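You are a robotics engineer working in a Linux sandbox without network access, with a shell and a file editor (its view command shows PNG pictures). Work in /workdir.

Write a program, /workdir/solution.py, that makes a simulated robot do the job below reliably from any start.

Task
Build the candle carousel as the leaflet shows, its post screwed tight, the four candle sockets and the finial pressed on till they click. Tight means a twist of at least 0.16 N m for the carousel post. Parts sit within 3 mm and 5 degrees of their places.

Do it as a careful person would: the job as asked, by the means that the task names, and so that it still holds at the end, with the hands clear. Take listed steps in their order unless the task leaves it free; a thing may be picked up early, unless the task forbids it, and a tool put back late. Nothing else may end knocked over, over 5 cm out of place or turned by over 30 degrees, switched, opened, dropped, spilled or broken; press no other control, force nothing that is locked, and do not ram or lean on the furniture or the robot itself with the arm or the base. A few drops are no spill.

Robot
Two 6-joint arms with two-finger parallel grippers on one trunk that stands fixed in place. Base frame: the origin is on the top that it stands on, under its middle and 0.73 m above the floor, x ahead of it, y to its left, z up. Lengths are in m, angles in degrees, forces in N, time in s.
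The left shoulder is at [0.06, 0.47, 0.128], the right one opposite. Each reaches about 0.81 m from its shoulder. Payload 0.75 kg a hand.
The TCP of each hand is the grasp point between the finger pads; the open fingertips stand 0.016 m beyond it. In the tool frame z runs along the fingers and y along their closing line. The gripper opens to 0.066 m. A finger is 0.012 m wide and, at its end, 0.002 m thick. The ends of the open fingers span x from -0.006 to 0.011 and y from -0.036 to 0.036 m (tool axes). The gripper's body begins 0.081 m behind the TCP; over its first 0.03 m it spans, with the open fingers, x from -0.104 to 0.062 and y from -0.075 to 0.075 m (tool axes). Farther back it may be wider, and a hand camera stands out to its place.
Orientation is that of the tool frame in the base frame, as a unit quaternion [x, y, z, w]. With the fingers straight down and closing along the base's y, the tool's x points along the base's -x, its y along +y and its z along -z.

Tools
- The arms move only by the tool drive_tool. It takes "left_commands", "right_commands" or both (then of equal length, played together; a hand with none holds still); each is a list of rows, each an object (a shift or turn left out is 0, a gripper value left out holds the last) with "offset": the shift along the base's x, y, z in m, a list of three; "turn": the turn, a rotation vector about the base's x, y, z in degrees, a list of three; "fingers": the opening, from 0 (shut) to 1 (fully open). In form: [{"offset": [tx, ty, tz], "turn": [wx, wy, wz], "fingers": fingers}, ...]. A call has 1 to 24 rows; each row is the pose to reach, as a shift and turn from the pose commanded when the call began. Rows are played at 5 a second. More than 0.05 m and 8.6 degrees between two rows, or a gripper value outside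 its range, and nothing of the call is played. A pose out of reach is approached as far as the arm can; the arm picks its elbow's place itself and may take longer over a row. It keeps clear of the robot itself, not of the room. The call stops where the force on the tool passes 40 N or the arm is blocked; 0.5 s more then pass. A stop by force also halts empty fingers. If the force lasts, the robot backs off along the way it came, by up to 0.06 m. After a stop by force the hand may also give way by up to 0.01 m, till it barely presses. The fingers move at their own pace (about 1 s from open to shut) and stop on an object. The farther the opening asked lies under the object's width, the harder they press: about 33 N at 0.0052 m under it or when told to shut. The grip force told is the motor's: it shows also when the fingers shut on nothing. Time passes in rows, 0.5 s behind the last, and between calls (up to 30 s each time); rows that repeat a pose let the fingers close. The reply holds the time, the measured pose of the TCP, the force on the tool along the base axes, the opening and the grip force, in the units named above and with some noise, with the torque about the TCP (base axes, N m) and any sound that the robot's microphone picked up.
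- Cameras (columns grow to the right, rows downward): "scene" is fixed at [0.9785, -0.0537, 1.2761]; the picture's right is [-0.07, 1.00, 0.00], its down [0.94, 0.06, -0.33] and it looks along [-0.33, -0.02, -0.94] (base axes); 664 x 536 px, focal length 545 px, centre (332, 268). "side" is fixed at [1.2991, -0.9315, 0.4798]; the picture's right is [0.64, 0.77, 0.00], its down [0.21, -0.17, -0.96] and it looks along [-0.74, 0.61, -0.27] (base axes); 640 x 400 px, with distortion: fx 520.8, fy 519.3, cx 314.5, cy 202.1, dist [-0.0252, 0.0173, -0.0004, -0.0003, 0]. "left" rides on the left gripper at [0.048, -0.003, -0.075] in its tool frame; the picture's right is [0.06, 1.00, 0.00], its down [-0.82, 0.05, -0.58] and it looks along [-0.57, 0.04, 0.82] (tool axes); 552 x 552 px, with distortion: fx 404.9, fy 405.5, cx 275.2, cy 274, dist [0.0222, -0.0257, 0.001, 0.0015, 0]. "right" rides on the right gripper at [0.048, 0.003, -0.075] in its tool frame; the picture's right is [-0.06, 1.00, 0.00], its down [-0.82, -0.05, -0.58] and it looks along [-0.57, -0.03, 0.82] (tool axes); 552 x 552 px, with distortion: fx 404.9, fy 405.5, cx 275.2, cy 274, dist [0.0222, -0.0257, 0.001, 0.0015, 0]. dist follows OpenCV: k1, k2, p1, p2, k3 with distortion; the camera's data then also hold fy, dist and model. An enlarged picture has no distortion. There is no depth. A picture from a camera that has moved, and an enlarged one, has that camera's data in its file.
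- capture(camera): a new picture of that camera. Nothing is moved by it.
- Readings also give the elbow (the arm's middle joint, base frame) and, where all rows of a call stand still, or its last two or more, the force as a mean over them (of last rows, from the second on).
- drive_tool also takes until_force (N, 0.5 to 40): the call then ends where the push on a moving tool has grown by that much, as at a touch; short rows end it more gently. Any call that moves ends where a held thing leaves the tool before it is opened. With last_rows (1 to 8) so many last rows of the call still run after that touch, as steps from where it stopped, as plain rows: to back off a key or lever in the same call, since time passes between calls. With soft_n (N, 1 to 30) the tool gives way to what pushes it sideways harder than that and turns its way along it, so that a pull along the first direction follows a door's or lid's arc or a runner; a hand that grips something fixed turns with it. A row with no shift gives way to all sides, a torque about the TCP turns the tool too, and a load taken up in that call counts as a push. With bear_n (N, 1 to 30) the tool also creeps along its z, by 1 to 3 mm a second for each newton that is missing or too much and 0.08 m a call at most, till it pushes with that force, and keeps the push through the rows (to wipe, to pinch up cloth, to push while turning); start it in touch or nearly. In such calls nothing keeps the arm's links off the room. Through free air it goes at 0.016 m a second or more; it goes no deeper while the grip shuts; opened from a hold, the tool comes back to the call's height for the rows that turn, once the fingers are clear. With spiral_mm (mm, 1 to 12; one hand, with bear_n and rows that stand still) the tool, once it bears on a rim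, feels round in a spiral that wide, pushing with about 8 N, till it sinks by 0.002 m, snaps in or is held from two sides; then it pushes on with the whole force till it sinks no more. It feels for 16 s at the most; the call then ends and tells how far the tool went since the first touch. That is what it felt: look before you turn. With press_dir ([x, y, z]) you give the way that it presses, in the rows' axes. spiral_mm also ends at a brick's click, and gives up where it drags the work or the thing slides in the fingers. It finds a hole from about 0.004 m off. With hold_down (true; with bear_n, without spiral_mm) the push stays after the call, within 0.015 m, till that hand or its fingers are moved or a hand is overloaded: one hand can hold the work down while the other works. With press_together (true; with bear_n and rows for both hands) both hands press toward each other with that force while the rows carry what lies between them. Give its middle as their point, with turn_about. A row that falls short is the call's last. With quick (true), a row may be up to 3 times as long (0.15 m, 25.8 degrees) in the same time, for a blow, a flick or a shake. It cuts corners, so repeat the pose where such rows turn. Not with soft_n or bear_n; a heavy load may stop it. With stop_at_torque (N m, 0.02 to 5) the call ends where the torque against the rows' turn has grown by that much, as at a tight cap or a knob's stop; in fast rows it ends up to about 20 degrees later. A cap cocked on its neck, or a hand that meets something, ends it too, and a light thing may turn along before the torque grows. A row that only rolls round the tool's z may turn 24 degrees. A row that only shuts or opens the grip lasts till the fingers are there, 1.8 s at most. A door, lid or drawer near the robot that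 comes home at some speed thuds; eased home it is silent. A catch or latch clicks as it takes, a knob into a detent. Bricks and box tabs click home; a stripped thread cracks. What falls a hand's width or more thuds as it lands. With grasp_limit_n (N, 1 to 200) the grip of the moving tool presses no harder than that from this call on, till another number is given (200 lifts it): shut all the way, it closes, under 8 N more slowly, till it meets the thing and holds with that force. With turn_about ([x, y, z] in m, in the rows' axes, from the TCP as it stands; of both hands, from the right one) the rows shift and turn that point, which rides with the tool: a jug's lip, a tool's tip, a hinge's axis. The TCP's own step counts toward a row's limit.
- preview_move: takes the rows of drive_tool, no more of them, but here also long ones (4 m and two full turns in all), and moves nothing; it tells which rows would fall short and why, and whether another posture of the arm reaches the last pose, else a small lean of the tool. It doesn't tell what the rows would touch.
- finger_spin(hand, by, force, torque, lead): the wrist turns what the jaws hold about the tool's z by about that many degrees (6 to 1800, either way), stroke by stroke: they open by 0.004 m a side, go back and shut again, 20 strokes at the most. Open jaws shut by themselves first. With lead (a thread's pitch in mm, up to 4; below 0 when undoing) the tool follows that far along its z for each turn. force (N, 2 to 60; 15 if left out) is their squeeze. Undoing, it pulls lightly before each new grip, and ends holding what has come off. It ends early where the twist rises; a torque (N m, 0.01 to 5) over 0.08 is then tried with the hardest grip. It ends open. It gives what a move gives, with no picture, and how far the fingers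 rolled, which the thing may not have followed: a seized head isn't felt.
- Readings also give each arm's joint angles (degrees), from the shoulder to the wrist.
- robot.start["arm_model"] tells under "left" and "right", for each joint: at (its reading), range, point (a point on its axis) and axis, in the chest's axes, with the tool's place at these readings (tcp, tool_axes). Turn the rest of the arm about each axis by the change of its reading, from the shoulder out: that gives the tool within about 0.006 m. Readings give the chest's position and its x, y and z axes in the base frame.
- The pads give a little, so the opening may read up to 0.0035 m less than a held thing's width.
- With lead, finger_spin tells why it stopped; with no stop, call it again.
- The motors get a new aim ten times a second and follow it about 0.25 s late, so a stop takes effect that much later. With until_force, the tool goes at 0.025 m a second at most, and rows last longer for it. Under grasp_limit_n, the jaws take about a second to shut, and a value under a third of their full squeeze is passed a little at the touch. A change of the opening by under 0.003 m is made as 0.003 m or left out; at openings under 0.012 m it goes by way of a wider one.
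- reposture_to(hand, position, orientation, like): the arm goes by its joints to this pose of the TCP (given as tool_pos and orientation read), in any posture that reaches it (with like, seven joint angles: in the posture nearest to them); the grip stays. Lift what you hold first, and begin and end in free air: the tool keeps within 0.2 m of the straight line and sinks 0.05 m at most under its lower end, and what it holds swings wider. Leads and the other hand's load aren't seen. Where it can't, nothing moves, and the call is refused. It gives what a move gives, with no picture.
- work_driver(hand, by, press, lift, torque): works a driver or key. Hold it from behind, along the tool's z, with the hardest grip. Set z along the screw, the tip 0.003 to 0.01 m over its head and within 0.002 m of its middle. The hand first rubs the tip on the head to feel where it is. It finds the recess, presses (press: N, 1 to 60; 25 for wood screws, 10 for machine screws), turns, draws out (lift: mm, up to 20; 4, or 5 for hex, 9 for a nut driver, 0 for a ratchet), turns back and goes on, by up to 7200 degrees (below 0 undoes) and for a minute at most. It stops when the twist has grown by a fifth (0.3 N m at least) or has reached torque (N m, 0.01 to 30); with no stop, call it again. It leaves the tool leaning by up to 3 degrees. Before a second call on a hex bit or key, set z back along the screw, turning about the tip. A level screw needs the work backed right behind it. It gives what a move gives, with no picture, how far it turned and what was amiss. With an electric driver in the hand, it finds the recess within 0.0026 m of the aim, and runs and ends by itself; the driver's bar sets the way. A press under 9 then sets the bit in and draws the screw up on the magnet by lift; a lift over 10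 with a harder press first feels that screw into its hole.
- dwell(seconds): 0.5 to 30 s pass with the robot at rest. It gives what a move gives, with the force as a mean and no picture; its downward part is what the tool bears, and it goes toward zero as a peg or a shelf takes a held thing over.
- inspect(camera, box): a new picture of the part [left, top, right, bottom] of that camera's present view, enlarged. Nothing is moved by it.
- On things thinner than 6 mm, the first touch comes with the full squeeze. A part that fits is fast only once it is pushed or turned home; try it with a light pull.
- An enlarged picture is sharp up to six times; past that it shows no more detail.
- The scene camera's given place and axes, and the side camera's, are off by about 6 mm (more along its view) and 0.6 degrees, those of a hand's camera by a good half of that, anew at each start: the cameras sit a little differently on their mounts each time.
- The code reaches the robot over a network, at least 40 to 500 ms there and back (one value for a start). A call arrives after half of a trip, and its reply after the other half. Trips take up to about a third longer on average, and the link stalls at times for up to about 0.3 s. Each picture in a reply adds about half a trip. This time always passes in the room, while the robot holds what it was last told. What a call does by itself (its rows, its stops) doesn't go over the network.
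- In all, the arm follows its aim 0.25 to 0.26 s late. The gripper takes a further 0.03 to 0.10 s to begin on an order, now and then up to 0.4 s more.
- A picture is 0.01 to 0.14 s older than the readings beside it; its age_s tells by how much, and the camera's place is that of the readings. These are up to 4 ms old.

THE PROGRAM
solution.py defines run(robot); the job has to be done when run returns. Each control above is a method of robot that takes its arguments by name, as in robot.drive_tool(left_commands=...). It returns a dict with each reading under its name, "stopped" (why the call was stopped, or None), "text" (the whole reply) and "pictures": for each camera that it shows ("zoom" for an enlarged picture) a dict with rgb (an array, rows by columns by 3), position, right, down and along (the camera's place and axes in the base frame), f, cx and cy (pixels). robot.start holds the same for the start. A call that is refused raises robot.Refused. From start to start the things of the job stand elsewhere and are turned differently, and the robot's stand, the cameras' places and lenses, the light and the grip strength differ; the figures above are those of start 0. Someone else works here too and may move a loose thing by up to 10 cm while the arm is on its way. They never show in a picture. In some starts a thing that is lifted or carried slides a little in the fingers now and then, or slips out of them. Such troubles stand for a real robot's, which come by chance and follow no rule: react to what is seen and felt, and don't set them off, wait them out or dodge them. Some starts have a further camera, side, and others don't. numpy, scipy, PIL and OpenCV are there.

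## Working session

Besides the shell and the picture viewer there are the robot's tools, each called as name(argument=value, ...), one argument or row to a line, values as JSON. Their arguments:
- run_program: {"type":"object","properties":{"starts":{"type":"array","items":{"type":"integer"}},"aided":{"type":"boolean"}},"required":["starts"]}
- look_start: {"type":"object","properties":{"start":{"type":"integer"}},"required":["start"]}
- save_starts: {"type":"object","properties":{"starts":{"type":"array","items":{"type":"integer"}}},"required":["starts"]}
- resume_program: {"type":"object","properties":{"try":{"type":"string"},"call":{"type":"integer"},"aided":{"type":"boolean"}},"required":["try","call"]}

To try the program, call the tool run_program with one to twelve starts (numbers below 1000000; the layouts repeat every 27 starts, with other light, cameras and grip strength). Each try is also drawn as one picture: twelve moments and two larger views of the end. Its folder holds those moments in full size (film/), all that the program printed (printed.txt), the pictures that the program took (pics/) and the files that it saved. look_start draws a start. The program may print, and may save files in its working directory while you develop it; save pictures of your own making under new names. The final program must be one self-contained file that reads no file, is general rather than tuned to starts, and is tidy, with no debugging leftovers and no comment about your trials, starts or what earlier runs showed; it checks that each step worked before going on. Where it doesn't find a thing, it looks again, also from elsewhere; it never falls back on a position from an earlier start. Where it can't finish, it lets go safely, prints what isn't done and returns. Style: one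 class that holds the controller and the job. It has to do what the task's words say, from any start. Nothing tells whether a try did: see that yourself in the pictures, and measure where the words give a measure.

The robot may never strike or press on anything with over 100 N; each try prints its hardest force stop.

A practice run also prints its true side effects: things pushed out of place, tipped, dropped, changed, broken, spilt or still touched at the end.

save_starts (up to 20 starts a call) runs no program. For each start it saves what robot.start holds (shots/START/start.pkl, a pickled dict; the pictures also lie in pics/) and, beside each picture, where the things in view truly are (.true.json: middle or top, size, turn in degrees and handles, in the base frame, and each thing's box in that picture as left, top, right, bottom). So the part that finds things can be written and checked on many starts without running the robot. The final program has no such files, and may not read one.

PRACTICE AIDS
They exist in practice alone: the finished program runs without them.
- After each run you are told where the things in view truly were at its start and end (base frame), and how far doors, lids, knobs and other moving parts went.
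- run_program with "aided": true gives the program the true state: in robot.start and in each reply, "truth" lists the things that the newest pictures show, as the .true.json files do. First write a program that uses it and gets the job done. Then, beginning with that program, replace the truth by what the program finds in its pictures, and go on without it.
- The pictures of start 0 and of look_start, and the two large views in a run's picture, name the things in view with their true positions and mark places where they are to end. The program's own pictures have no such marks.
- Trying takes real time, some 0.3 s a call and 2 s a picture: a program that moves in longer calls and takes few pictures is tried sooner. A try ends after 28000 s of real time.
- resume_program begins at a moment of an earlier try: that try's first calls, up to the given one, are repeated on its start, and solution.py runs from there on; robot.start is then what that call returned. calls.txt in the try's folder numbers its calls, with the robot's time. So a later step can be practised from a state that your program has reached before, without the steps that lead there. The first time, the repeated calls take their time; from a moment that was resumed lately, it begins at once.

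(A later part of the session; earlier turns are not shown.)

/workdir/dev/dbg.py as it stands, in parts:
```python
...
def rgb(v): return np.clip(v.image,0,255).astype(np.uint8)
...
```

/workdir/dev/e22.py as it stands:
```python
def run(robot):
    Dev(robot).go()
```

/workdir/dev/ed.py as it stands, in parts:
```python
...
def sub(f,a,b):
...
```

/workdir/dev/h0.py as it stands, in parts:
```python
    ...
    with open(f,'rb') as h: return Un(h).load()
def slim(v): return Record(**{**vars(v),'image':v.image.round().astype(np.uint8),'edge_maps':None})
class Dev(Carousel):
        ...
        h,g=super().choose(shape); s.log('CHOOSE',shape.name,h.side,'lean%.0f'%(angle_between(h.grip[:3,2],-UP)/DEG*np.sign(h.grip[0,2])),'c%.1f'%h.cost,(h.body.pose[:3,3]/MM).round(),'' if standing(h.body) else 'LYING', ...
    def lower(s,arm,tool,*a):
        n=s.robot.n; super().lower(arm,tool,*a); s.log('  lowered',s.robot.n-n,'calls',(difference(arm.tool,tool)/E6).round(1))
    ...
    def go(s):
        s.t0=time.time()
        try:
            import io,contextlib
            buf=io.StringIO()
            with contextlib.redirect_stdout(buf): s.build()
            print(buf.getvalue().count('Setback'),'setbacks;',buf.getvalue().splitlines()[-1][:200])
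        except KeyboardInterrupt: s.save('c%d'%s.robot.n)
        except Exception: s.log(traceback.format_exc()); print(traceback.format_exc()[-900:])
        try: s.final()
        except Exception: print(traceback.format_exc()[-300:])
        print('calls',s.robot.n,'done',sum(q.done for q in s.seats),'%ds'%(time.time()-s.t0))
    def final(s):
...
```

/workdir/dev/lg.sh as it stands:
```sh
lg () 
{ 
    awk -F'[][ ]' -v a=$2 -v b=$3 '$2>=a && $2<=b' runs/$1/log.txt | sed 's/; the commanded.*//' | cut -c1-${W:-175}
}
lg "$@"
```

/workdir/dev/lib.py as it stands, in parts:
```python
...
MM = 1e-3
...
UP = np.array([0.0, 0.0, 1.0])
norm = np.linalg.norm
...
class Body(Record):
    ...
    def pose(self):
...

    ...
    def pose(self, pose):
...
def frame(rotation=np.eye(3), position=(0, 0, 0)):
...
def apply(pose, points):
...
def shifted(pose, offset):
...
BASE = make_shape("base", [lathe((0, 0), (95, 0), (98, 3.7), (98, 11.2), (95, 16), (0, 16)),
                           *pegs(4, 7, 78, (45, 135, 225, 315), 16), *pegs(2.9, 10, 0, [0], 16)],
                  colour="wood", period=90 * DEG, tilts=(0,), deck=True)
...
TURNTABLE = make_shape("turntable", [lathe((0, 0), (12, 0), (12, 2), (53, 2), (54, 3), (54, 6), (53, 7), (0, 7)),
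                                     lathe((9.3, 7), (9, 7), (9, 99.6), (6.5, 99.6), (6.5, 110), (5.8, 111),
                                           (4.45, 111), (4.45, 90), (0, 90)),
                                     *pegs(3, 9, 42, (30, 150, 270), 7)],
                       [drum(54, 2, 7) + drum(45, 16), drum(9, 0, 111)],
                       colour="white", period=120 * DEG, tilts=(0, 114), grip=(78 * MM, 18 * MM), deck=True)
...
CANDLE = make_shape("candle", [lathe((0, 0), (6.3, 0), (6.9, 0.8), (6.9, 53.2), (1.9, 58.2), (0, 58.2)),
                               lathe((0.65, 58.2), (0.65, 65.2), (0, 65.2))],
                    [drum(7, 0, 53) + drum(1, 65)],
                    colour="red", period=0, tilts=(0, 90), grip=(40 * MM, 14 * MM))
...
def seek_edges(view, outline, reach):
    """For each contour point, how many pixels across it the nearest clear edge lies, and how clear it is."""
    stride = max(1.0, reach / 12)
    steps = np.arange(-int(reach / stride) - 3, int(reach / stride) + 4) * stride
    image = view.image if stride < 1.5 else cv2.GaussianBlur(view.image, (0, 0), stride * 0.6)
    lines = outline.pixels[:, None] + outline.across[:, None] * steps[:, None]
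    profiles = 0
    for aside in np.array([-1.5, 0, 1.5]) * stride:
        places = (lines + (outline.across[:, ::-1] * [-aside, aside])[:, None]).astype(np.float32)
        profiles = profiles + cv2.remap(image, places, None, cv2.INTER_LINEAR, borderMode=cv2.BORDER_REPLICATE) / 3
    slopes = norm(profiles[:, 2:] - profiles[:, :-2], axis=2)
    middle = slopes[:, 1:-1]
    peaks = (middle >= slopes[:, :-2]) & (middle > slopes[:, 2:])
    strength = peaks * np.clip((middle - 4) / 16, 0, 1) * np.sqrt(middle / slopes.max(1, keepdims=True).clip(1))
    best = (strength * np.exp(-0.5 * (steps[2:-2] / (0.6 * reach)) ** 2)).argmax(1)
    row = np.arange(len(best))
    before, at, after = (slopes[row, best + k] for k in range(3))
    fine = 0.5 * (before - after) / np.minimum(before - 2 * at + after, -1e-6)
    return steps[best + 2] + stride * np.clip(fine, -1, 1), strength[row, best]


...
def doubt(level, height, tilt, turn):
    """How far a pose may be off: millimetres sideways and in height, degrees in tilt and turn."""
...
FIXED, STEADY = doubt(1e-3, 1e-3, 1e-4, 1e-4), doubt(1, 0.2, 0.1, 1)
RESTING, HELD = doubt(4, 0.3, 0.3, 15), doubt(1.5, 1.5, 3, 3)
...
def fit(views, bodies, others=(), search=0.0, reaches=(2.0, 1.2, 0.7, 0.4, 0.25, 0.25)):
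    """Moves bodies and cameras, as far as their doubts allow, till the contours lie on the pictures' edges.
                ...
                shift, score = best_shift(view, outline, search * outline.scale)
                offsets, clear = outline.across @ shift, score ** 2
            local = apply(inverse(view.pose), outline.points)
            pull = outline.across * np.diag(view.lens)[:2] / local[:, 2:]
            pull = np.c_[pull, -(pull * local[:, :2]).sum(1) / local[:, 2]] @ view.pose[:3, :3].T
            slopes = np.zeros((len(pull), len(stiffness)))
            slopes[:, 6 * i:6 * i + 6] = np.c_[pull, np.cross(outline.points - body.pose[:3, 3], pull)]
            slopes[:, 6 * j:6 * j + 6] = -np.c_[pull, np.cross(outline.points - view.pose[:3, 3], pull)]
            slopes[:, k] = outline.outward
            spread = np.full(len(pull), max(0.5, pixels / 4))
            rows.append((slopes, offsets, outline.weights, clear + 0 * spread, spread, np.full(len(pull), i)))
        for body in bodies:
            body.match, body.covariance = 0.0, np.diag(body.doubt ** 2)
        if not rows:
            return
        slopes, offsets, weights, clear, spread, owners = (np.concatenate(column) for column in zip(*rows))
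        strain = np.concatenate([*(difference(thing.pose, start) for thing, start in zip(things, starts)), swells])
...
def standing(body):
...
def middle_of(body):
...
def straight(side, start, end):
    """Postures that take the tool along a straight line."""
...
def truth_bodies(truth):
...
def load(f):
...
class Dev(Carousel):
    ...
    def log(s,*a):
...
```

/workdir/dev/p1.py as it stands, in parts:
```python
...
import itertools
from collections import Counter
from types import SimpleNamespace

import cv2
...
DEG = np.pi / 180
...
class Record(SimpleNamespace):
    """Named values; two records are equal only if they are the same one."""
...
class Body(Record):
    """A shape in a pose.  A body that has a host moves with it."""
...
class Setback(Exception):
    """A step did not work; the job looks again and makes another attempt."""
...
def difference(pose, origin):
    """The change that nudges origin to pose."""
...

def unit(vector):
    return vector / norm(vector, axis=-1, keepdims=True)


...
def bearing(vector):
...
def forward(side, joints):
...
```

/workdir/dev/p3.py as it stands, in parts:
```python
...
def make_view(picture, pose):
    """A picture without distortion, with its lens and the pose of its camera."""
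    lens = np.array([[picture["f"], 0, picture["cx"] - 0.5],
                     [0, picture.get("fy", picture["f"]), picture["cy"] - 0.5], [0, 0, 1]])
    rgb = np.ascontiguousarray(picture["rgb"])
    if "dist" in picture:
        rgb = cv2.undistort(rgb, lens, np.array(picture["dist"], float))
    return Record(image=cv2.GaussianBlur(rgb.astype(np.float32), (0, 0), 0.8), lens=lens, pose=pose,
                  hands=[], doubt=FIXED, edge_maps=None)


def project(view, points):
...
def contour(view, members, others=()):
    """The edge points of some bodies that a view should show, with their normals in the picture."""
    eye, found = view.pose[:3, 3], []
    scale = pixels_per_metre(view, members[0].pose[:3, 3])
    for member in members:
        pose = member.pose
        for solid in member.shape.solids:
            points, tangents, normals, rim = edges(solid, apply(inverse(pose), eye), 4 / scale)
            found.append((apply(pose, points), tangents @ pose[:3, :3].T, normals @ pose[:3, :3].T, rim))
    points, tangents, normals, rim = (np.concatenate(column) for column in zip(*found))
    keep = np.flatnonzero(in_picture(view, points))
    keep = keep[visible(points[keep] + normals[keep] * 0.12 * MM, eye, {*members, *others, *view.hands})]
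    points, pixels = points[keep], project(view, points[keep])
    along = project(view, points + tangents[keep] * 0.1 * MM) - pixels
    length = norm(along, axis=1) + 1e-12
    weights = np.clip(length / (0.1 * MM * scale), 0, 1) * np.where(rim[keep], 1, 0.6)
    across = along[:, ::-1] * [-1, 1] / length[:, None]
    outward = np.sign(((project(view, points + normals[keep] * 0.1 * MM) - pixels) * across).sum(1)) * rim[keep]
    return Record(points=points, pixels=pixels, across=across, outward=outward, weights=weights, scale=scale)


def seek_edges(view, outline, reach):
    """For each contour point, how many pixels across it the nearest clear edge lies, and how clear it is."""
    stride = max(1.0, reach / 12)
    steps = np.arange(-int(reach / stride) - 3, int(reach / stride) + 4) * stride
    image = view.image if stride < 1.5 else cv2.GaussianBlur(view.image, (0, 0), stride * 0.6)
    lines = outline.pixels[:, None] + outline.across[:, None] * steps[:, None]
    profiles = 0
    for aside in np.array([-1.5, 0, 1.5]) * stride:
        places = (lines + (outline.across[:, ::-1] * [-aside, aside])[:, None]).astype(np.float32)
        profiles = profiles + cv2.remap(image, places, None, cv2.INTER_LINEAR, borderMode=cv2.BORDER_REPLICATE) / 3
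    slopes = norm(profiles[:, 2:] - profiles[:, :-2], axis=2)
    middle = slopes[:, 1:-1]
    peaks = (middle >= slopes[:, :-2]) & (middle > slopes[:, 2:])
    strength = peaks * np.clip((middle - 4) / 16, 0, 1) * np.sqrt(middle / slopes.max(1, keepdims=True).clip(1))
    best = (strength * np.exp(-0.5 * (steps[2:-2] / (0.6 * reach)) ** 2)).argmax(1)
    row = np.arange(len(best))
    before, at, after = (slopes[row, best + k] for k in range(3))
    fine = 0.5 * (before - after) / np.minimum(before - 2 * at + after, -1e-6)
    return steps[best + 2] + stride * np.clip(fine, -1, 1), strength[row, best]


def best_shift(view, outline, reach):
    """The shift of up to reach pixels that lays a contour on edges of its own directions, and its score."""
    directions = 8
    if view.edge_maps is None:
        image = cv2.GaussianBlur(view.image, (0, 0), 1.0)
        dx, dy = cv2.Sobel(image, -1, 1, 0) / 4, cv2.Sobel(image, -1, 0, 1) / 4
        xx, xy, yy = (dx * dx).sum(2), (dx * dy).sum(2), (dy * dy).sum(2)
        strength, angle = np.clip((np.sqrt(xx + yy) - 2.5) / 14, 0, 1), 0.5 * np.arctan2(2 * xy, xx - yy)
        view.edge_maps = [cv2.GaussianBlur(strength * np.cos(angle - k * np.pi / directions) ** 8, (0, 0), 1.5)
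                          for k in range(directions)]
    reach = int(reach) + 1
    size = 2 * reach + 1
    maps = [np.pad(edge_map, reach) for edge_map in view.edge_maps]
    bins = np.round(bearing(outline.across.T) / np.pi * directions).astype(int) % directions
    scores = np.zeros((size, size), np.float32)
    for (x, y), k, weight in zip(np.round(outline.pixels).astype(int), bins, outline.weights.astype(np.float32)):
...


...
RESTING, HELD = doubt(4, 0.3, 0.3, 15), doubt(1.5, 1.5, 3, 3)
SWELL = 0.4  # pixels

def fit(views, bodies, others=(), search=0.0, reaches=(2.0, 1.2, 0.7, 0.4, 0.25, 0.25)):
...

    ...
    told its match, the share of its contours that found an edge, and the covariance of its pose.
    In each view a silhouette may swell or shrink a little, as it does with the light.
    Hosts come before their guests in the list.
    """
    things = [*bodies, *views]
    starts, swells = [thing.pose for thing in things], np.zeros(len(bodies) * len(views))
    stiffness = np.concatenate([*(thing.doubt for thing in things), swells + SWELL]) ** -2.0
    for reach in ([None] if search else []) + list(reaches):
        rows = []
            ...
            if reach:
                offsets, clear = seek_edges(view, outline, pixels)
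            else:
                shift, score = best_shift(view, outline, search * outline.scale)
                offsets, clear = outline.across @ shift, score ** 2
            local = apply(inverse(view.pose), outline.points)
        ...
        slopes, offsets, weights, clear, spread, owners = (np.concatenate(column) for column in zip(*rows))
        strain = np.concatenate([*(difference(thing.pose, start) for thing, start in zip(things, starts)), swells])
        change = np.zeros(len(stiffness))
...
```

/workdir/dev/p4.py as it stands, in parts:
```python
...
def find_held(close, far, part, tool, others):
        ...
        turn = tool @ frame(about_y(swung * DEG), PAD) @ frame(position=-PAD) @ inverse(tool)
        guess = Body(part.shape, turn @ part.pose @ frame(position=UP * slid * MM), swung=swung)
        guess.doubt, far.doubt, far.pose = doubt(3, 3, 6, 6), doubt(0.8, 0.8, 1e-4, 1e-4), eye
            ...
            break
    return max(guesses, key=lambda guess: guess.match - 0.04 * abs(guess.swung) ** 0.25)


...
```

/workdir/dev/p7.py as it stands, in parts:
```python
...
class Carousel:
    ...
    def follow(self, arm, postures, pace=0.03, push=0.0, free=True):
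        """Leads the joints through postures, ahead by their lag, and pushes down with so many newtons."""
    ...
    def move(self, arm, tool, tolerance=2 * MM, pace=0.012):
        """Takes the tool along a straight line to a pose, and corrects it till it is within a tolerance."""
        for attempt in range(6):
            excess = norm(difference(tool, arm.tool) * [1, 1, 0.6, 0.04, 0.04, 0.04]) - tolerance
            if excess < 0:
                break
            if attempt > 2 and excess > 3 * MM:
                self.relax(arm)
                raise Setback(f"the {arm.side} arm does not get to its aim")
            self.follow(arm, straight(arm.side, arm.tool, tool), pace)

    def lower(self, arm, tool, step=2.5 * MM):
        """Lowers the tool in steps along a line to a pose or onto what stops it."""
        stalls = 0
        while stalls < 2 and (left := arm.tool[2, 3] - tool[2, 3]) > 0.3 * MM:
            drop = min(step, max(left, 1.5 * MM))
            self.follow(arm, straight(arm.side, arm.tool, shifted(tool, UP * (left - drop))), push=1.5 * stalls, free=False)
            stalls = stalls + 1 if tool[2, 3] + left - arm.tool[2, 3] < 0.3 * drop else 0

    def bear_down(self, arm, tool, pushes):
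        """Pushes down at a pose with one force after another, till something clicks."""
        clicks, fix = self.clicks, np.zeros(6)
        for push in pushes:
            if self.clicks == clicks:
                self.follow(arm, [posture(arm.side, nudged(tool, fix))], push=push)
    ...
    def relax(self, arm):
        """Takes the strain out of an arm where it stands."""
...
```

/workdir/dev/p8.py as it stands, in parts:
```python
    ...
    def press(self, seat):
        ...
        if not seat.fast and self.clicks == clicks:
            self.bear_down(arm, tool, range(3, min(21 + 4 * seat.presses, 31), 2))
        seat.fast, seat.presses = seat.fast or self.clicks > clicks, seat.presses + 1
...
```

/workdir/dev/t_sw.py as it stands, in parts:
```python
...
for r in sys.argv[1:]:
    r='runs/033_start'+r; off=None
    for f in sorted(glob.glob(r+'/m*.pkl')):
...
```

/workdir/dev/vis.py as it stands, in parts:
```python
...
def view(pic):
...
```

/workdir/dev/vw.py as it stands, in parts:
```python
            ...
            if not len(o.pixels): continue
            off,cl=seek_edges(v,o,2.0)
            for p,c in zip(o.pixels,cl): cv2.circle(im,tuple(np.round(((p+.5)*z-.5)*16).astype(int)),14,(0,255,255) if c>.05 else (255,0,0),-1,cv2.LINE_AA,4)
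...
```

View /tmp/m.png

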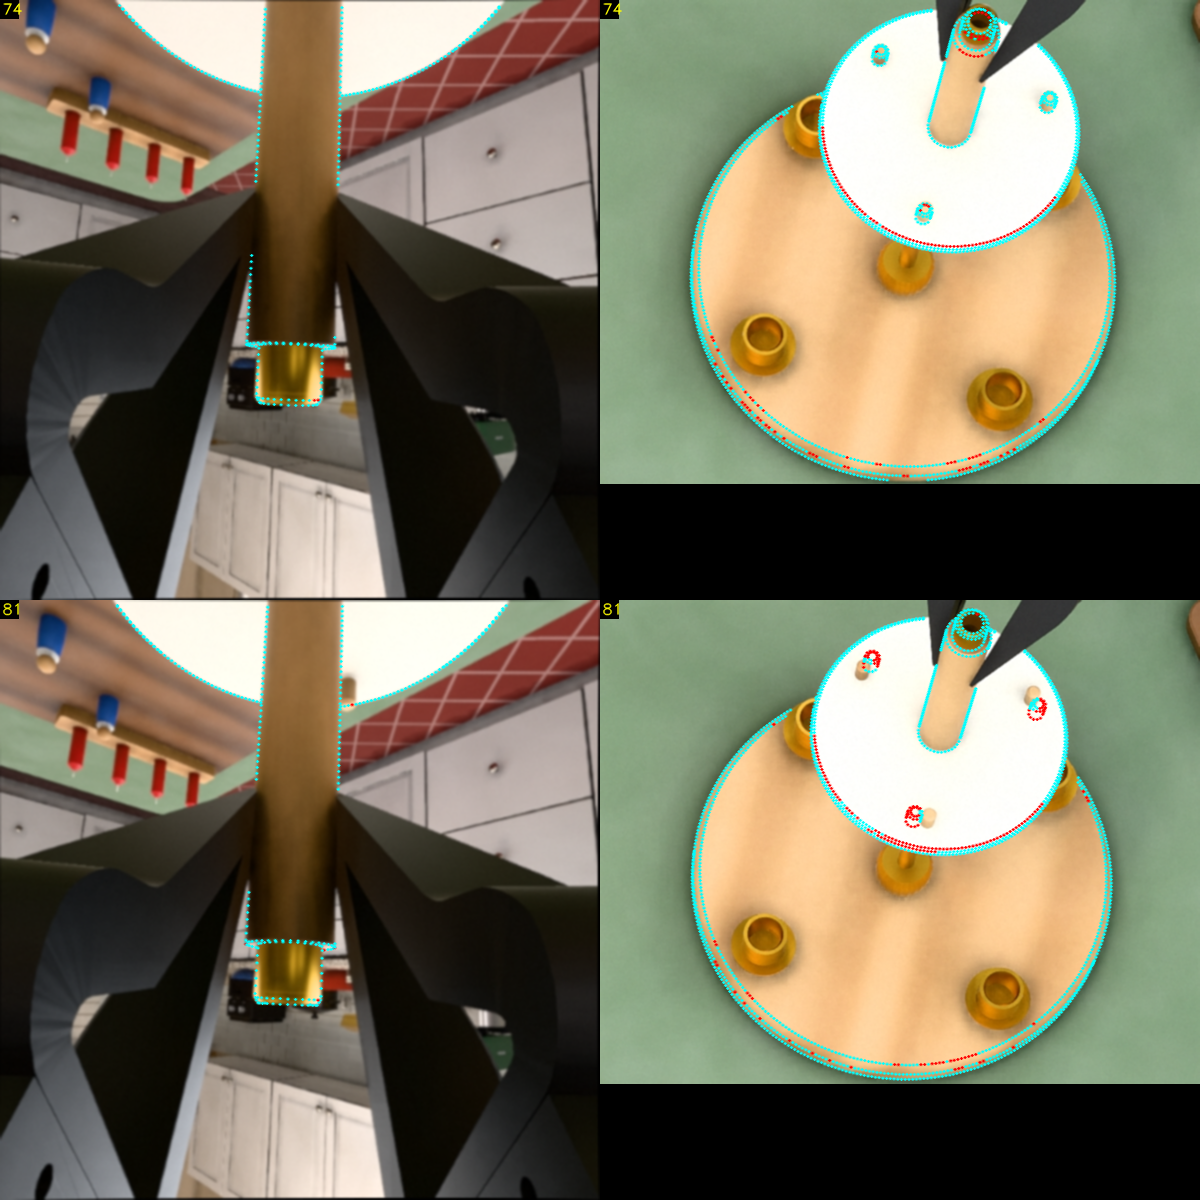

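```bash
cd /workdir/dev; mkdir -p bak6; cp p?.py h0.py bak6/; cat > t_sw2.py <<'E'
import sys,glob,collections,re
import numpy as np
src=open('lib.py').read()
src=src.replace("""    return steps[best + 2] + stride * np.clip(fine, -1, 1), strength[row, best]""","""    light = profiles.sum(2) + 30
    global CON
    a, b = light[row, best + 4], light[row, best]
    CON = MODE(a, b, outline)
    return steps[best + 2] + stride * np.clip(fine, -1, 1), strength[row, best]""").replace("slopes[:, k] = outline.outward","slopes[:, k] = CON if reach else 0")
import types; lib=types.ModuleType('lib'); sys.modules['lib']=lib; exec(src,lib.__dict__)
from lib import *
V_={'none':(1e-4,lambda a,b,o:0),'out':(.4,lambda a,b,o:o.outward),'sign':(.4,lambda a,b,o:np.sign(a-b)),'log':(1.,lambda a,b,o:np.log(a/b)),'lin':(.5,lambda a,b,o:(a-b)/200)}
rng=np.random.default_rng(0); out=collections.defaultdict(list)
for r in sys.argv[1:]:
    r='runs/033_start'+r; off=None
    for f in sorted(glob.glob(r+'/m*.pkl')):
        m=load(f); T=truth_bodies(m['truth']); B=m['bodies']
        tr=lambda b:min([t for t in T if t.shape is b.shape],key=lambda t:norm(middle_of(t)-middle_of(b)),default=None)
        for b in B:
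            if b.shape is BASE and tr(b) and abs((middle_of(b)-middle_of(tr(b)))[2])<.0004: off=middle_of(b)-middle_of(tr(b))
        b=B[-1]; t=tr(b)
        if off is None or t is None or b.shape is BASE or not standing(t) or len(m['views'])<2: continue
        if rng.random()>{'socket':.1,'candle':.15,'figure':.2,'post':.25}.get(b.shape.name,.7): continue
        z=.0295 if b.shape is CANDLE else b.shape.height/2; c=apply(t.pose,UP*z)+off
        if norm(c-apply(b.pose,UP*z))>.012: continue
        V=m['views']; P=[v.pose for v in V]; A=[a.pose for a in B]
        d=c-apply(b.pose,UP*z)
        if b.shape is TURNTABLE and b.pose[2,3]>.1: P[0]=shifted(P[0],d)
        for v in V: v.image=v.image.astype(np.float32)
        row=[]
        for lib.SWELL,lib.MODE in V_.values():
            for v,p in zip(V,P): v.pose=p; v.doubt=FIXED
            V[0].doubt=doubt(1,1,.25,.25)
            for a,p in zip(B,A): a.pose=p; a.doubt=STEADY
            b.pose=frame(A[-1][:3,:3],c-A[-1][:3,2]*z); b.doubt=HELD
            for k in range(2): fit(V,B,m['others'])
            e=(apply(b.pose,UP*z)-c)/MM; row.append([norm(e[:2]),e[2],b.match])
        out[b.shape.name+('^' if b.shape is TURNTABLE and b.pose[2,3]>.1 else '')].append(row)
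print(list(V_))
for k in sorted(out):
    a=np.array(out[k]); print('%-10s'%(k,),'%3d'%len(a),' | '.join('%.2f z%+.2f(%.2f) m%.2f'%(np.sqrt((a[:,i,0]**2).mean()),a[:,i,1].mean(),a[:,i,1].std(),a[:,i,2].mean()) for i in range(len(V_))))
E
export OMP_NUM_THREADS=1 OPENBLAS_NUM_THREADS=1; (time timeout 560 python t_sw2.py 13 31 32 41 > /tmp/a.txt 2>&1) 2>&1 | grep real & (timeout 560 python t_sw2.py 37 38 39 42 > /tmp/b.txt 2>&1); wait; cat /tmp/a.txt /tmp/b.txt
```

```text
real	2m19.691s
['none', 'out', 'sign', 'log', 'lin']
candle      10 0.59 z+0.26(0.31) m0.81 | 0.59 z+0.23(0.29) m0.85 | 0.59 z+0.30(0.34) m0.87 | 0.59 z+0.28(0.41) m0.85 | 0.60 z+0.27(0.39) m0.86
figure      11 0.98 z+0.85(0.97) m0.76 | 1.02 z+0.96(0.97) m0.80 | 0.93 z+0.83(0.83) m0.80 | 1.05 z+0.79(0.90) m0.79 | 1.03 z+0.78(0.88) m0.79
finial      18 0.64 z+0.40(0.43) m0.88 | 0.62 z+0.48(0.41) m0.88 | 0.64 z+0.43(0.42) m0.88 | 0.63 z+0.43(0.41) m0.88 | 0.63 z+0.44(0.42) m0.88
post         8 0.62 z+0.10(0.48) m0.84 | 0.74 z+0.10(0.37) m0.84 | 0.72 z+0.04(0.34) m0.85 | 0.66 z-0.04(0.40) m0.85 | 0.64 z-0.02(0.36) m0.85
socket      15 0.78 z-0.16(0.44) m0.87 | 0.79 z-0.16(0.38) m0.88 | 0.79 z-0.23(0.44) m0.87 | 0.79 z-0.29(0.45) m0.87 | 0.79 z-0.26(0.45) m0.87
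turntable    7 1.21 z+0.38(1.44) m0.68 | 1.40 z+0.79(1.85) m0.69 | 0.99 z-0.17(1.09) m0.69 | 0.92 z-0.28(0.94) m0.70 | 0.92 z-0.29(0.93) m0.70
turntable^  13 1.94 z+2.69(1.15) m0.63 | 1.58 z+2.04(0.44) m0.63 | 0.93 z+1.26(0.94) m0.67 | 1.04 z+1.02(0.80) m0.65 | 0.84 z+0.89(0.88) m0.66
wheel        9 0.82 z+0.17(0.50) m0.81 | 0.69 z+0.63(0.53) m0.84 | 0.80 z+0.24(0.51) m0.82 | 0.79 z+0.26(0.51) m0.82 | 0.79 z+0.27(0.49) m0.82
['none', 'out', 'sign', 'log', 'lin']
candle      15 1.38 z+0.23(0.67) m0.79 | 0.76 z+0.48(0.43) m0.82 | 0.64 z+0.55(0.38) m0.83 | 0.71 z+0.53(0.39) m0.81 | 0.77 z+0.52(0.40) m0.83
figure       9 0.94 z+0.77(0.82) m0.77 | 1.03 z+0.65(0.71) m0.79 | 0.80 z+0.84(0.88) m0.81 | 0.84 z+0.83(0.86) m0.79 | 0.86 z+0.88(0.96) m0.79
finial      15 0.71 z-0.05(0.25) m0.82 | 0.71 z+0.01(0.35) m0.83 | 0.70 z+0.07(0.26) m0.83 | 0.71 z+0.08(0.26) m0.83 | 0.71 z+0.08(0.26) m0.83
post         7 1.30 z+0.17(0.26) m0.83 | 0.96 z+0.46(0.51) m0.83 | 0.93 z+0.17(0.26) m0.83 | 1.04 z+0.18(0.31) m0.83 | 0.96 z+0.18(0.32) m0.83
socket      12 0.73 z-0.15(0.38) m0.87 | 0.72 z-0.03(0.38) m0.88 | 0.72 z-0.15(0.34) m0.87 | 0.71 z-0.19(0.38) m0.88 | 0.72 z-0.17(0.37) m0.88
turntable    7 0.96 z-0.15(0.38) m0.70 | 0.94 z+0.23(0.31) m0.71 | 0.82 z-0.52(0.41) m0.72 | 0.84 z-0.54(0.50) m0.72 | 0.84 z-0.53(0.47) m0.72
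turntable^   9 1.02 z+1.53(0.60) m0.69 | 1.18 z+2.06(0.49) m0.70 | 0.55 z+0.31(0.64) m0.70 | 0.58 z+0.34(0.62) m0.69 | 0.56 z+0.23(0.54) m0.70
wheel        7 0.84 z-0.17(0.53) m0.82 | 0.80 z+0.57(0.45) m0.86 | 0.84 z-0.10(0.57) m0.83 | 0.82 z+0.11(0.53) m0.83 | 0.82 z+0.13(0.54) m0.82
```

```bash
cd /workdir/dev; cat > /tmp/e.py <<'E'
from ed import sub
sub('p1.py','from collections import Counter\n','from collections import Counter\nfrom functools import lru_cache\n')
sub('p3.py','''    return Record(image=cv2.GaussianBlur(rgb.astype(np.float32), (0, 0), 0.8), lens=lens, pose=pose,
                  hands=[], doubt=FIXED, edge_maps=None)''','''    return Record(image=cv2.GaussianBlur(rgb, (0, 0), 0.8), lens=lens, pose=pose, hands=[], doubt=FIXED)''')
sub('p3.py','''    outward = np.sign(((project(view, points + normals[keep] * 0.1 * MM) - pixels) * across).sum(1)) * rim[keep]
    return Record(points=points, pixels=pixels, across=across, outward=outward, weights=weights, scale=scale)''','''    return Record(points=points, pixels=pixels, across=across, weights=weights, scale=scale)''')
sub('p3.py','''    """For each contour point, how many pixels across it the nearest clear edge lies, and how clear it is."""''','''    """For each contour point, how many pixels across it the nearest edge lies, how clear it is, and its bright side."""''')
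sub('p3.py','''    image = view.image if stride < 1.5 else cv2.GaussianBlur(view.image, (0, 0), stride * 0.6)
''','''    image = view.image.astype(np.float32)
    if stride >= 1.5:
        image = cv2.GaussianBlur(image, (0, 0), stride * 0.6)
''')
sub('p3.py','''    return steps[best + 2] + stride * np.clip(fine, -1, 1), strength[row, best]

''','''    brighter = np.sign((profiles[row, best + 4] - profiles[row, best]).sum(1))
    return steps[best + 2] + stride * np.clip(fine, -1, 1), strength[row, best], brighter


@lru_cache(maxsize=2)
def edge_maps(view):
    """How strong a view's edges are in each of several directions."""
    image = cv2.GaussianBlur(view.image.astype(np.float32), (0, 0), 1.0)
    dx, dy = cv2.Sobel(image, -1, 1, 0) / 4, cv2.Sobel(image, -1, 0, 1) / 4
    xx, xy, yy = (dx * dx).sum(2), (dx * dy).sum(2), (dy * dy).sum(2)
    strength, angle = np.clip((np.sqrt(xx + yy) - 2.5) / 14, 0, 1), 0.5 * np.arctan2(2 * xy, xx - yy)
    return [cv2.GaussianBlur(strength * np.cos(angle - k * np.pi / 8) ** 8, (0, 0), 1.5) for k in range(8)]

''')
s=open('p3.py').read(); a=s.index('    directions = 8\n'); b=s.index('    reach = int(reach) + 1')
s=s[:a]+s[b:]; open('p3.py','w').write(s)
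sub('p3.py','''    maps = [np.pad(edge_map, reach) for edge_map in view.edge_maps]
    bins = np.round(bearing(outline.across.T) / np.pi * directions).astype(int) % directions''','''    maps = [np.pad(edge_map, reach) for edge_map in edge_maps(view)]
    bins = np.round(bearing(outline.across.T) / np.pi * len(maps)).astype(int) % len(maps)''')
sub('p3.py','SWELL = 0.4  # pixels','GLARE = 0.4  # pixels')
sub('p3.py','In each view a silhouette may swell or shrink a little, as it does with the light.','In each view the edges may lie a little to their dark side, as they do in glare.')
sub('p3.py','''    starts, swells = [thing.pose for thing in things], np.zeros(len(bodies) * len(views))
    stiffness = np.concatenate([*(thing.doubt for thing in things), swells + SWELL]) ** -2.0''','''    starts, glares = [thing.pose for thing in things], np.zeros(len(bodies) * len(views))
    stiffness = np.concatenate([*(thing.doubt for thing in things), glares + GLARE]) ** -2.0''')
sub('p3.py','offsets, clear = seek_edges(view, outline, pixels)','offsets, clear, brighter = seek_edges(view, outline, pixels)')
sub('p3.py','offsets, clear = outline.across @ shift, score ** 2','offsets, clear, brighter = outline.across @ shift, score ** 2, 0.0')
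sub('p3.py','slopes[:, k] = outline.outward','slopes[:, k] = brighter')
sub('p3.py','zip(things, starts)), swells])','zip(things, starts)), glares])')
sub('p4.py','guess = Body(part.shape, turn @ part.pose @ frame(position=UP * slid * MM), swung=swung)','guess = Body(part.shape, turn @ part.pose @ frame(position=UP * slid * MM), handicap=0.04 * abs(slid + swung) ** 0.25)')
sub('p4.py','guess.match - 0.04 * abs(guess.swung) ** 0.25)','guess.match - guess.handicap)')
sub('p7.py','''        for attempt in range(6):
            excess = norm(difference(tool, arm.tool) * [1, 1, 0.6, 0.04, 0.04, 0.04]) - tolerance
            if excess < 0:
                break
            if attempt > 2 and excess > 3 * MM:
                self.relax(arm)
                raise Setback(f"the {arm.side} arm does not get to its aim")
            self.follow(arm, straight(arm.side, arm.tool, tool), pace)
''','''        stalls = 0
        for _ in range(7):
            miss, before = apart(tool, arm.tool), arm.tool
            if miss < tolerance:
                break
            self.follow(arm, straight(arm.side, arm.tool, tool), pace)
            stalls = stalls + 1 if miss > tolerance + 3 * MM and apart(arm.tool, before) < 0.3 * miss else 0
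            if stalls == 3:
                self.relax(arm)
                raise Setback(f"the {arm.side} arm does not get to its aim")
''')
sub('p1.py','''def unit(vector):''','''def apart(pose, other):
    """One length for how far two poses of a hand are from each other; height counts for less."""
    return norm(difference(pose, other) * [1, 1, 0.6, 0.04, 0.04, 0.04])


def unit(vector):''')
sub('p8.py','range(3, min(21 + 4 * seat.presses, 31), 2)','range(3, min(25 + 4 * seat.presses, 31), 2)')
sub('h0.py',"def slim(v): return Record(**{**vars(v),'image':v.image.round().astype(np.uint8),'edge_maps':None})","def slim(v): return v")
sub('h0.py',"    def lower(s,arm,tool,*a):","""    def follow(s,arm,postures,*a,**k):
        super().follow(arm,postures,*a,**k)
        if getattr(s,'seq',None) is not None: s.seq.append(((postures[-1]-arm.joints)/DEG).round(2).tolist()+[round(apart(forward(arm.side,postures[-1]),arm.tool)/MM,1)])
    def move(s,arm,tool,tolerance=2*MM,pace=0.012):
        s.seq=[]
        try: super().move(arm,tool,tolerance,pace)
        finally:
            q,s.seq=s.seq,None
            if len(q)>=3 and q[2][-1]>tolerance/MM+1.5: s.log('  SLOW',arm.side,(arm.joints/DEG).round(),*q)
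    def lower(s,arm,tool,*a):""")
sub('h0.py',"print('calls',s.robot.n,","import resource; print('rss',resource.getrusage(0).ru_maxrss//1024,'calls',s.robot.n,")
E
python /tmp/e.py; sed -i 's/off,cl=seek_edges/off,cl,_=seek_edges/' vw.py; ./mk e22.py; grep -n "image" p?.py | cut -c1-150
for a in "37 880 935" "42 395 440" "42 995 1040" "42 1325 1402" "32 300 400"; do set -- $a; echo "-- $1"; W=150 ./lg.sh 033_start$1 $2 $3 | sed 's/| base \S* \S* \S* vs(\(\S* \S* \S*\)[^|]*/| b(\1) /'; done
```

```text
p3.py:15:    return Record(image=cv2.GaussianBlur(rgb.astype(np.float32), (0, 0), 0.8), lens=lens, pose=pose,
p3.py:33:    inside = ((pixels > border) & (pixels < np.array(view.image.shape[1::-1]) - 1 - border)).all(-1)
p3.py:72:    image = view.image if stride < 1.5 else cv2.GaussianBlur(view.image, (0, 0), stride * 0.6)
p3.py:77:        profiles = profiles + cv2.remap(image, places, None, cv2.INTER_LINEAR, borderMode=cv2.BORDER_REPLICATE) / 3
p3.py:93:        image = cv2.GaussianBlur(view.image, (0, 0), 1.0)
p3.py:94:        dx, dy = cv2.Sobel(image, -1, 1, 0) / 4, cv2.Sobel(image, -1, 0, 1) / 4
p4.py:35:    red, green, blue = cv2.split(view.image)
p4.py:37:    gain = np.array([110, 140, 108]) / np.median(view.image[table], 0) if table.mean() > 0.02 else 1
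p4.py:38:    hue, depth, light = cv2.split(cv2.cvtColor((view.image * gain / 255).astype(np.float32), cv2.COLOR_RGB2HSV))
p4.py:68:    covered = np.zeros(view.image.shape[:2], np.uint8)
p7.py:216:            pixels, size = project(whole, points), np.array(whole.image.shape[1::-1])
-- 37
[887 3401s]   lowered 6 calls [ 0.2 -0.2  1.8  0.2 -0.1 -0. ]
[889 3405s]   m92 tool 0.7mm 0.1d | turn 0.1mm 0.6d m0.58 vs(0.3 6.1 -0.3 t1/0 y1) | figu 0.6mm 0.5d m0.75 vs(0.7 6.2 2.1 t1/0)
[894 3415s]   m93 tool 2.9mm 0.8d | turn 0.3mm 0.3d m0.60 vs(0.2 6.0 -0.2 t0/0 y1) | figu 0.9mm 0.4d m0.69 vs(0.7 5.7 1.7 t0/0)
[894 3415s]   sits [0.5 1.5 0.4]
[896 3420s] SURVEY c896 done 7
[898 3425s]   base 0.0mm 0.0d m0.85  vs(-0.8 6.2 -0.0 t0/0 y1) pics 2 lost [] unseen [] short []
[898 3427s] CHOOSE figure right lean40 c1.4 [ 383. -276.   10.]  -> seat [412. 102.  38.] 
[901 3436s]   m94 tool 0.2mm 0.0d | figu 5.9mm 1.1d m0.85 vs(5.3 0.6 -1.0 t1/0)
[903 3439s]   m95 tool 0.2mm 0.0d | figu 0.2mm 0.1d m0.85 vs(5.3 0.7 -0.9 t1/0)
[910 3451s]   grip [ 0.1  0.8 -3.4 -0.1 -4.4  0.1] w16.3 G33 m0.58  vs(4.2 3.6 0.8 t3/0)
[910 3451s] SETBACK the figure cannot be put there as it is held
[914 3465s]   grip [-0.1 -0.1  1.9  0.   3.5 -0. ] w16.3 G33 m0.84  vs(2.2 6.5 -0.2 t3/0)
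[919 3477s]   lowered 4 calls [ 0.5  0.5  2.1  0.1 -0.2  0.1]
[923 3483s]   m96 tool 0.6mm 0.1d | figu 1.0mm 1.3d m0.87 vs(3.3 7.2 0.1 t1/0)
[925 3488s] SURVEY c925 done 7
[927 3494s]   base 0.0mm 0.0d m0.85  vs(-0.8 6.2 -0.0 t0/0 y1) pics 2 lost [] unseen [] short []
[927 3496s] CHOOSE figure right lean40 c0.8 [498. -78.   0.]  -> seat [412. 102.  38.] 
[931 3507s]   m97 tool 0.1mm 0.0d | figu 1.2mm 0.4d m0.87 vs(2.9 6.9 -1.0 t1/0)
[933 3509s]   m98 tool 0.5mm 0.1d | figu 0.4mm 0.2d m0.83 vs(3.1 6.9 -0.8 t1/0)
-- 42
[395 1574s]   !! None snap
[395 1574s]   bore lean10 w21.0 5 N [-1.4  1.1  1.   0.3  0.2  0.2] clicks 3 [-2.5, 2.7, 2.5]
[398 1588s]   bore lean10 w21.0 4 N [ 0.5 -0.8  0.7  0.4  0.4  0. ] clicks 3 [0.2, -0.5, 3.0]
[402 1597s]   m36 tool 0.2mm 0.1d | b(-2.8 -0.6 -0.1) | sock 0.8mm 4.0d m0.92 vs(-2.3 -0.4 -1.0 t1/0)
[402 1597s]   sits [0.6 0.1 1.1]
[404 1605s] SURVEY c404 done 3
[406 1609s]   base 0.1mm 0.0d m0.90  vs(-2.9 -0.6 -0.0 t0/0 y-0) pics 2 lost [] unseen [] short []
[406 1616s] CHOOSE socket right lean-50 c2.4 [ 420. -387.   17.] LYING -> seat [513. 105.  16.] 
[410 1632s]   m37 tool 0.1mm 0.0d | sock 1.1mm 0.6d m0.81 vs(-3.9 0.6 1.4 t106/106)
[412 1635s]   m38 tool 0.3mm 0.0d | sock 0.3mm 0.3d m0.78 vs(-3.9 0.3 1.4 t106/106)
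[418 1648s]   grip [ 0.5 -0.3  0.1  0.2  0.7  0.2] w19.3 G26 m0.83  vs(-3.3 -0.3 1.4 t106/106)
[423 1676s]   grip [ 2.5  0.1  2.1 -0.2  6.8 -0.2] w19.3 G26 m0.86  vs(-3.6 -0.7 -0.7 t7/0)
[423 1676s] SETBACK the socket cannot be put there as it is held
[427 1698s]   grip [-0.1 -0.   0.   0.  -0.1  0. ] w19.3 G26 m0.86  vs(-3.1 -0.2 1.3 t0/0)
[432 1709s]   lowered 4 calls [ 0.8  0.1  3.6  0.2 -0.2  0. ]
[436 1716s]   m39 tool 0.1mm 0.0d | sock 0.2mm 0.7d m0.87 vs(-3.9 0.2 1.6 t1/0)
[437 1719s] SURVEY c437 done 3
[439 1725s]   base 0.0mm 0.0d m0.90  vs(-2.9 -0.6 -0.0 t0/0 y-0) pics 2 lost [] unseen [] short []
[439 1726s] CHOOSE socket right lean50 c1.9 [ 482. -463.    2.]  -> seat [513. 105.  16.] 
-- 42
[995 3606s]   lowered 6 calls [-0.6  0.1  0.7  0.3 -0.   0.1]
[997 3610s]   m93 tool 0.3mm 0.2d | turn 1.3mm 1.6d m0.69 vs(-3.5 -0.6 -0.3 t1/0 y0) | figu 0.6mm 1.9d m0.68 vs(-2.2 0.5 0.7 t1/0)
[1002 3622s]   m94 tool 0.8mm 0.2d | turn 0.4mm 0.3d m0.66 vs(-3.6 -0.7 -0.2 t1/0 y-1) | figu 1.1mm 0.1d m0.76 vs(-2.2 0.7 0.0 t1/0)
[1002 3622s]   sits [1.1 0.1 1.6]
[1004 3628s] SURVEY c1004 done 7
[1006 3633s]   base 0.6mm 0.0d m0.88  vs(-3.1 -0.9 -0.0 t0/0 y0) pics 2 lost [] unseen [] short []
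[1006 3634s] CHOOSE figure right lean45 c1.1 [ 659. -257.   10.]  -> seat [431.  84.  37.] 
[1010 3645s]   m95 tool 0.1mm 0.0d | figu 1.2mm 1.1d m0.84 vs(-2.9 -0.8 0.8 t1/0)
[1012 3648s]   m96 tool 0.1mm 0.0d | figu 0.1mm 0.3d m0.77 vs(-2.9 -0.8 0.8 t1/0)
[1020 3660s]   grip [ 0.4 -0.2 -1.  -0.1 -1.   0.1] w16.8 G25 m0.76  vs(-2.9 0.1 1.4 t0/0)
[1020 3660s] SETBACK the figure cannot be put there as it is held
[1024 3676s]   grip [ 0.1  0.1 -0.6  0.1 -0.8 -0.1] w16.8 G26 m0.72  vs(-2.9 -0.1 -0.8 t1/0)
[1030 3691s]   lowered 5 calls [ 0.4  0.8  1.2  0.1 -0.1 -0.2]
[1034 3697s]   m97 tool 0.2mm 0.0d | figu 0.5mm 0.7d m0.82 vs(-2.9 0.1 -1.0 t1/0)
[1036 3704s] SURVEY c1036 done 7
[1038 3709s]   base 0.0mm 0.0d m0.89  vs(-3.1 -0.9 -0.0 t0/0 y0) pics 2 lost [] unseen [] short []
[1038 3711s] CHOOSE figure left lean20 c0.2 [321.  66.  -1.]  -> seat [431.  84.  37.] 
-- 42
[1329 4604s]   lowered 5 calls [ 0.4  0.7 14.2  0.3 -0.5 -0.1]
[1331 4610s]   m134 tool 0.5mm 0.1d | b(-3.2 -0.9 -0.5) | cand 0.7mm 0.4d m0.57 vs(-0.1 1.4 0.1 t1/0)
[1334 4619s]   m135 tool 0.3mm 0.1d | b(-3.2 -0.9 -0.5) | cand 0.3mm 0.8d m0.68 vs(0.4 2.0 -0.9 t1/0)
[1338 4628s]   m136 tool 0.2mm 0.0d | b(-3.2 -0.9 -0.5) | cand 1.6mm 1.4d m0.67 vs(-0.7 1.9 -0.4 t1/0)
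[1347 4660s]   lowered 3 calls [ 0.1 -0.1 14.5  0.2 -0.4 -0. ]
[1349 4666s]   m137 tool 0.3mm 0.1d | b(-3.2 -0.9 -0.5) | cand 0.8mm 0.9d m0.64 vs(-0.3 2.0 0.1 t1/0)
[1353 4678s]   m138 tool 0.7mm 0.0d | b(-3.3 -0.9 -0.5) | cand 0.9mm 0.9d m0.69 vs(-1.4 1.5 -0.2 t1/0)
[1361 4699s]   m139 tool 0.5mm 0.2d | b(-3.2 -0.9 -0.5) | cand 0.6mm 0.2d m0.66 vs(-1.3 1.3 -0.0 t0/0)
[1375 4754s]   lowered 8 calls [ 0.6  0.1  0.3  0.  -0.3 -0.1]
[1377 4760s]   m140 tool 0.4mm 0.2d | b(-3.4 -0.1 -0.5) | cand 0.6mm 1.0d m0.65 vs(-2.4 0.6 0.0 t1/0)
[1380 4773s]   m141 tool 1.0mm 0.2d | b(-3.4 -0.1 -0.6) | cand 1.0mm 0.2d m0.62 vs(-2.6 0.2 0.2 t1/0)
[1387 4791s]   m142 tool 0.4mm 0.2d | b(-3.4 -0.1 -0.7) | cand 1.1mm 1.4d m0.62 vs(-0.8 1.4 -1.0 t1/0)
[1390 4797s]   m143 tool 0.2mm 0.1d | b(-3.4 -0.1 -0.8) | cand 0.3mm 1.5d m0.58 vs(-1.8 0.7 0.2 t2/0)
[1396 4817s]   lowered 3 calls [-0.8 -0.5 15.1  0.1  0.1 -0.2]
[1398 4823s]   m144 tool 0.4mm 0.2d | b(-3.4 -0.1 -0.8) | cand 1.1mm 2.8d m0.64 vs(-0.8 1.1 -1.4 t3/0)
[1399 4826s] SETBACK the candle does not go onto its seat
-- 32
[311 1404s]   lowered 5 calls [ 0.1  0.7  5.6  0.2 -0.1  0.1]
[318 1428s]   !! None snap
[318 1428s]   bore lean35 w21.6 15 N [-2.7 -1.8  1.6 -0.8  0.9  0.1] clicks 3 [-9.4, -7.6, 17.0]
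[321 1440s]   bore lean35 w21.6 4 N [ 1.4  1.4  1.8 -0.1  0.3  0. ] clicks 3 [1.2, 1.3, 1.9]
[325 1450s]   m30 tool 0.5mm 0.0d | b(1.6 -6.2 0.3) | sock 4.5mm 2.4d m0.87 vs(0.6 -6.8 0.5 t1/0)
[325 1450s]   sits [0.2 0.2 0.7]
[327 1459s] SURVEY c327 done 3
[329 1464s]   base 0.3mm 0.1d m0.87  vs(1.5 -6.1 -0.0 t0/0 y0) pics 2 lost [] unseen [] short []
[329 1466s] CHOOSE socket right lean30 c1.0 [ 494. -195.   10.]  -> seat [477.  54.  16.] 
[332 1480s]   m31 tool 0.3mm 0.0d | sock 8.3mm 0.9d m0.10 vs(27.5 -92.4 -5.4 t1/0)
[332 1480s] SETBACK the socket is not where it was
[333 1486s] SURVEY c333 done 3
[336 1495s]   base 0.0mm 0.0d m0.87  vs(1.5 -6.1 -0.0 t0/0 y0) pics 3 lost [] unseen [] short [] +sock m0.89 vs(-0.9 -5.7 0.0 t0/0)
[336 1497s] CHOOSE socket right lean30 c0.7 [ 462. -289.   10.]  -> seat [477.  54.  16.] 
[339 1507s]   m32 tool 0.1mm 0.0d | sock 1.1mm 0.4d m0.77 vs(-0.6 -6.2 -0.9 t0/0)
[341 1511s]   m33 tool 0.2mm 0.0d | sock 0.2mm 0.1d m0.83 vs(-0.6 -6.1 -1.1 t0/0)
[351 1535s]   grip [-0.2 -0.4 -1.1 -0.1  0.   0. ] w19.5 G32 m0.88  vs(-1.2 -7.1 -1.3 t0/0)
[354 1551s]   grip [ 0. -0.  0. -0. -0.  0.] w19.5 G32 m0.88  vs(2.1 -6.4 -0.2 t0/0)
[357 1563s]   m34 tool 1.0mm 0.1d | b(1.5 -6.1 0.1) | sock 0.9mm 0.2d m0.87 vs(2.0 -5.6 -0.2 t0/0)
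[361 1577s]   m35 tool 0.3mm 0.2d | b(1.6 -6.1 0.1) | sock 0.3mm 0.2d m0.88 vs(1.5 -5.8 -0.4 t0/0)
[370 1611s]   lowered 4 calls [ 0.2  0.3  5.3  0.2 -0.2  0. ]
[372 1616s]   m36 tool 0.6mm 0.1d | b(0.8 -5.9 0.1) | sock 0.3mm 1.5d m0.88 vs(1.6 -6.2 0.2 t2/0)
[377 1631s]   m37 tool 0.6mm 0.2d | b(1.4 -5.4 0.2) | sock 2.4mm 0.5d m0.86 vs(1.9 -5.6 0.3 t1/0)
[377 1631s] SETBACK the socket does not sit right
[379 1639s] SURVEY c379 done 3
[381 1644s]   base 0.2mm 0.2d m0.88  vs(1.3 -5.4 -0.0 t0/0 y0) pics 2 lost [] unseen [] short []
[381 1646s] CHOOSE socket left lean15 c0.0 [477.  54.  22.]  -> seat [477.  54.  16.] 
[385 1659s]   m38 tool 0.1mm 0.0d | sock 0.9mm 0.5d m0.85 vs(2.1 -5.9 -0.5 t1/0)
[387 1662s]   m39 tool 0.7mm 0.1d | sock 0.6mm 0.2d m0.87 vs(1.7 -5.6 -0.5 t1/0)
[395 1680s]   grip [-1.5 -0.3  1.  -0.8 -0.7  0.2] w19.5 G32 m0.80  vs(2.7 -6.7 -0.6 t2/0)
[398 1689s]   grip [-0.   0.   0.1 -0.   0.   0. ] w19.5 G32 m0.81  vs(2.1 -6.3 -0.7 t0/0)Traceback (most recent call last):
  File "/tmp/e.py", line 1, in <module>
    from ed import sub
ModuleNotFoundError: No module named 'ed'
```

```bash
cd /workdir/dev; PYTHONPATH=. python /tmp/e.py; ./mk e22.py; W=150 ./lg.sh 033_start42 1255 1331 | sed 's/| base \S* \S* \S* vs(\(\S* \S* \S*\)[^|]*/| b(\1) /'; python vw.py 033_start42 135 143
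```

```text
[1256 4387s]   lowered 3 calls [ 0.  -0.9 14.4  0.   0.2 -0.3]
[1258 4393s]   m124 tool 0.6mm 0.2d | b(-3.2 -0.9 -0.3) | cand 0.6mm 0.3d m0.73 vs(-0.6 0.9 0.2 t0/0)
[1261 4402s]   m125 tool 0.2mm 0.2d | b(-3.2 -0.9 -0.3) | cand 0.2mm 0.4d m0.73 vs(-1.1 0.9 0.0 t0/0)
[1269 4422s]   m126 tool 1.0mm 0.2d | b(-3.2 -0.9 -0.4) | cand 1.2mm 0.3d m0.74 vs(-0.5 1.1 -0.6 t0/0)
[1277 4453s]   lowered 2 calls [ 0.4  0.5 14.9  0.4 -0.2 -0.2]
[1279 4460s]   m127 tool 1.0mm 0.3d | b(-3.2 -0.9 -0.3) | cand 1.8mm 1.1d m0.69 vs(-0.4 1.0 0.1 t1/0)
[1282 4470s]   m128 tool 0.3mm 0.2d | b(-3.2 -0.9 -0.4) | cand 0.4mm 0.4d m0.68 vs(-0.8 1.0 -0.6 t1/0)
[1290 4490s]   m129 tool 0.3mm 0.1d | b(-3.2 -0.9 -0.4) | cand 0.4mm 0.5d m0.71 vs(-0.6 0.8 -0.1 t0/0)
[1298 4507s]   m130 tool 0.3mm 0.1d | b(-3.2 -0.9 -0.4) | cand 0.5mm 0.2d m0.69 vs(-0.9 0.9 -0.7 t0/0)
[1308 4539s]   lowered 4 calls [-0.8  0.2 14.5  0.1 -0.1  0. ]
[1310 4544s]   m131 tool 0.3mm 0.2d | b(-3.2 -0.9 -0.5) | cand 0.7mm 0.9d m0.66 vs(-1.1 1.0 -0.8 t1/0)
[1313 4554s]   m132 tool 0.7mm 0.1d | b(-3.2 -0.9 -0.5) | cand 0.8mm 0.3d m0.67 vs(-1.2 1.2 -0.6 t1/0)
[1321 4573s]   m133 tool 0.8mm 0.2d | b(-3.2 -0.9 -0.5) | cand 1.3mm 0.5d m0.67 vs(-0.7 1.8 -0.7 t1/0)
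[1329 4604s]   lowered 5 calls [ 0.4  0.7 14.2  0.3 -0.5 -0.1]
[1331 4610s]   m134 tool 0.5mm 0.1d | b(-3.2 -0.9 -0.5) | cand 0.7mm 0.4d m0.57 vs(-0.1 1.4 0.1 t1/0)
```

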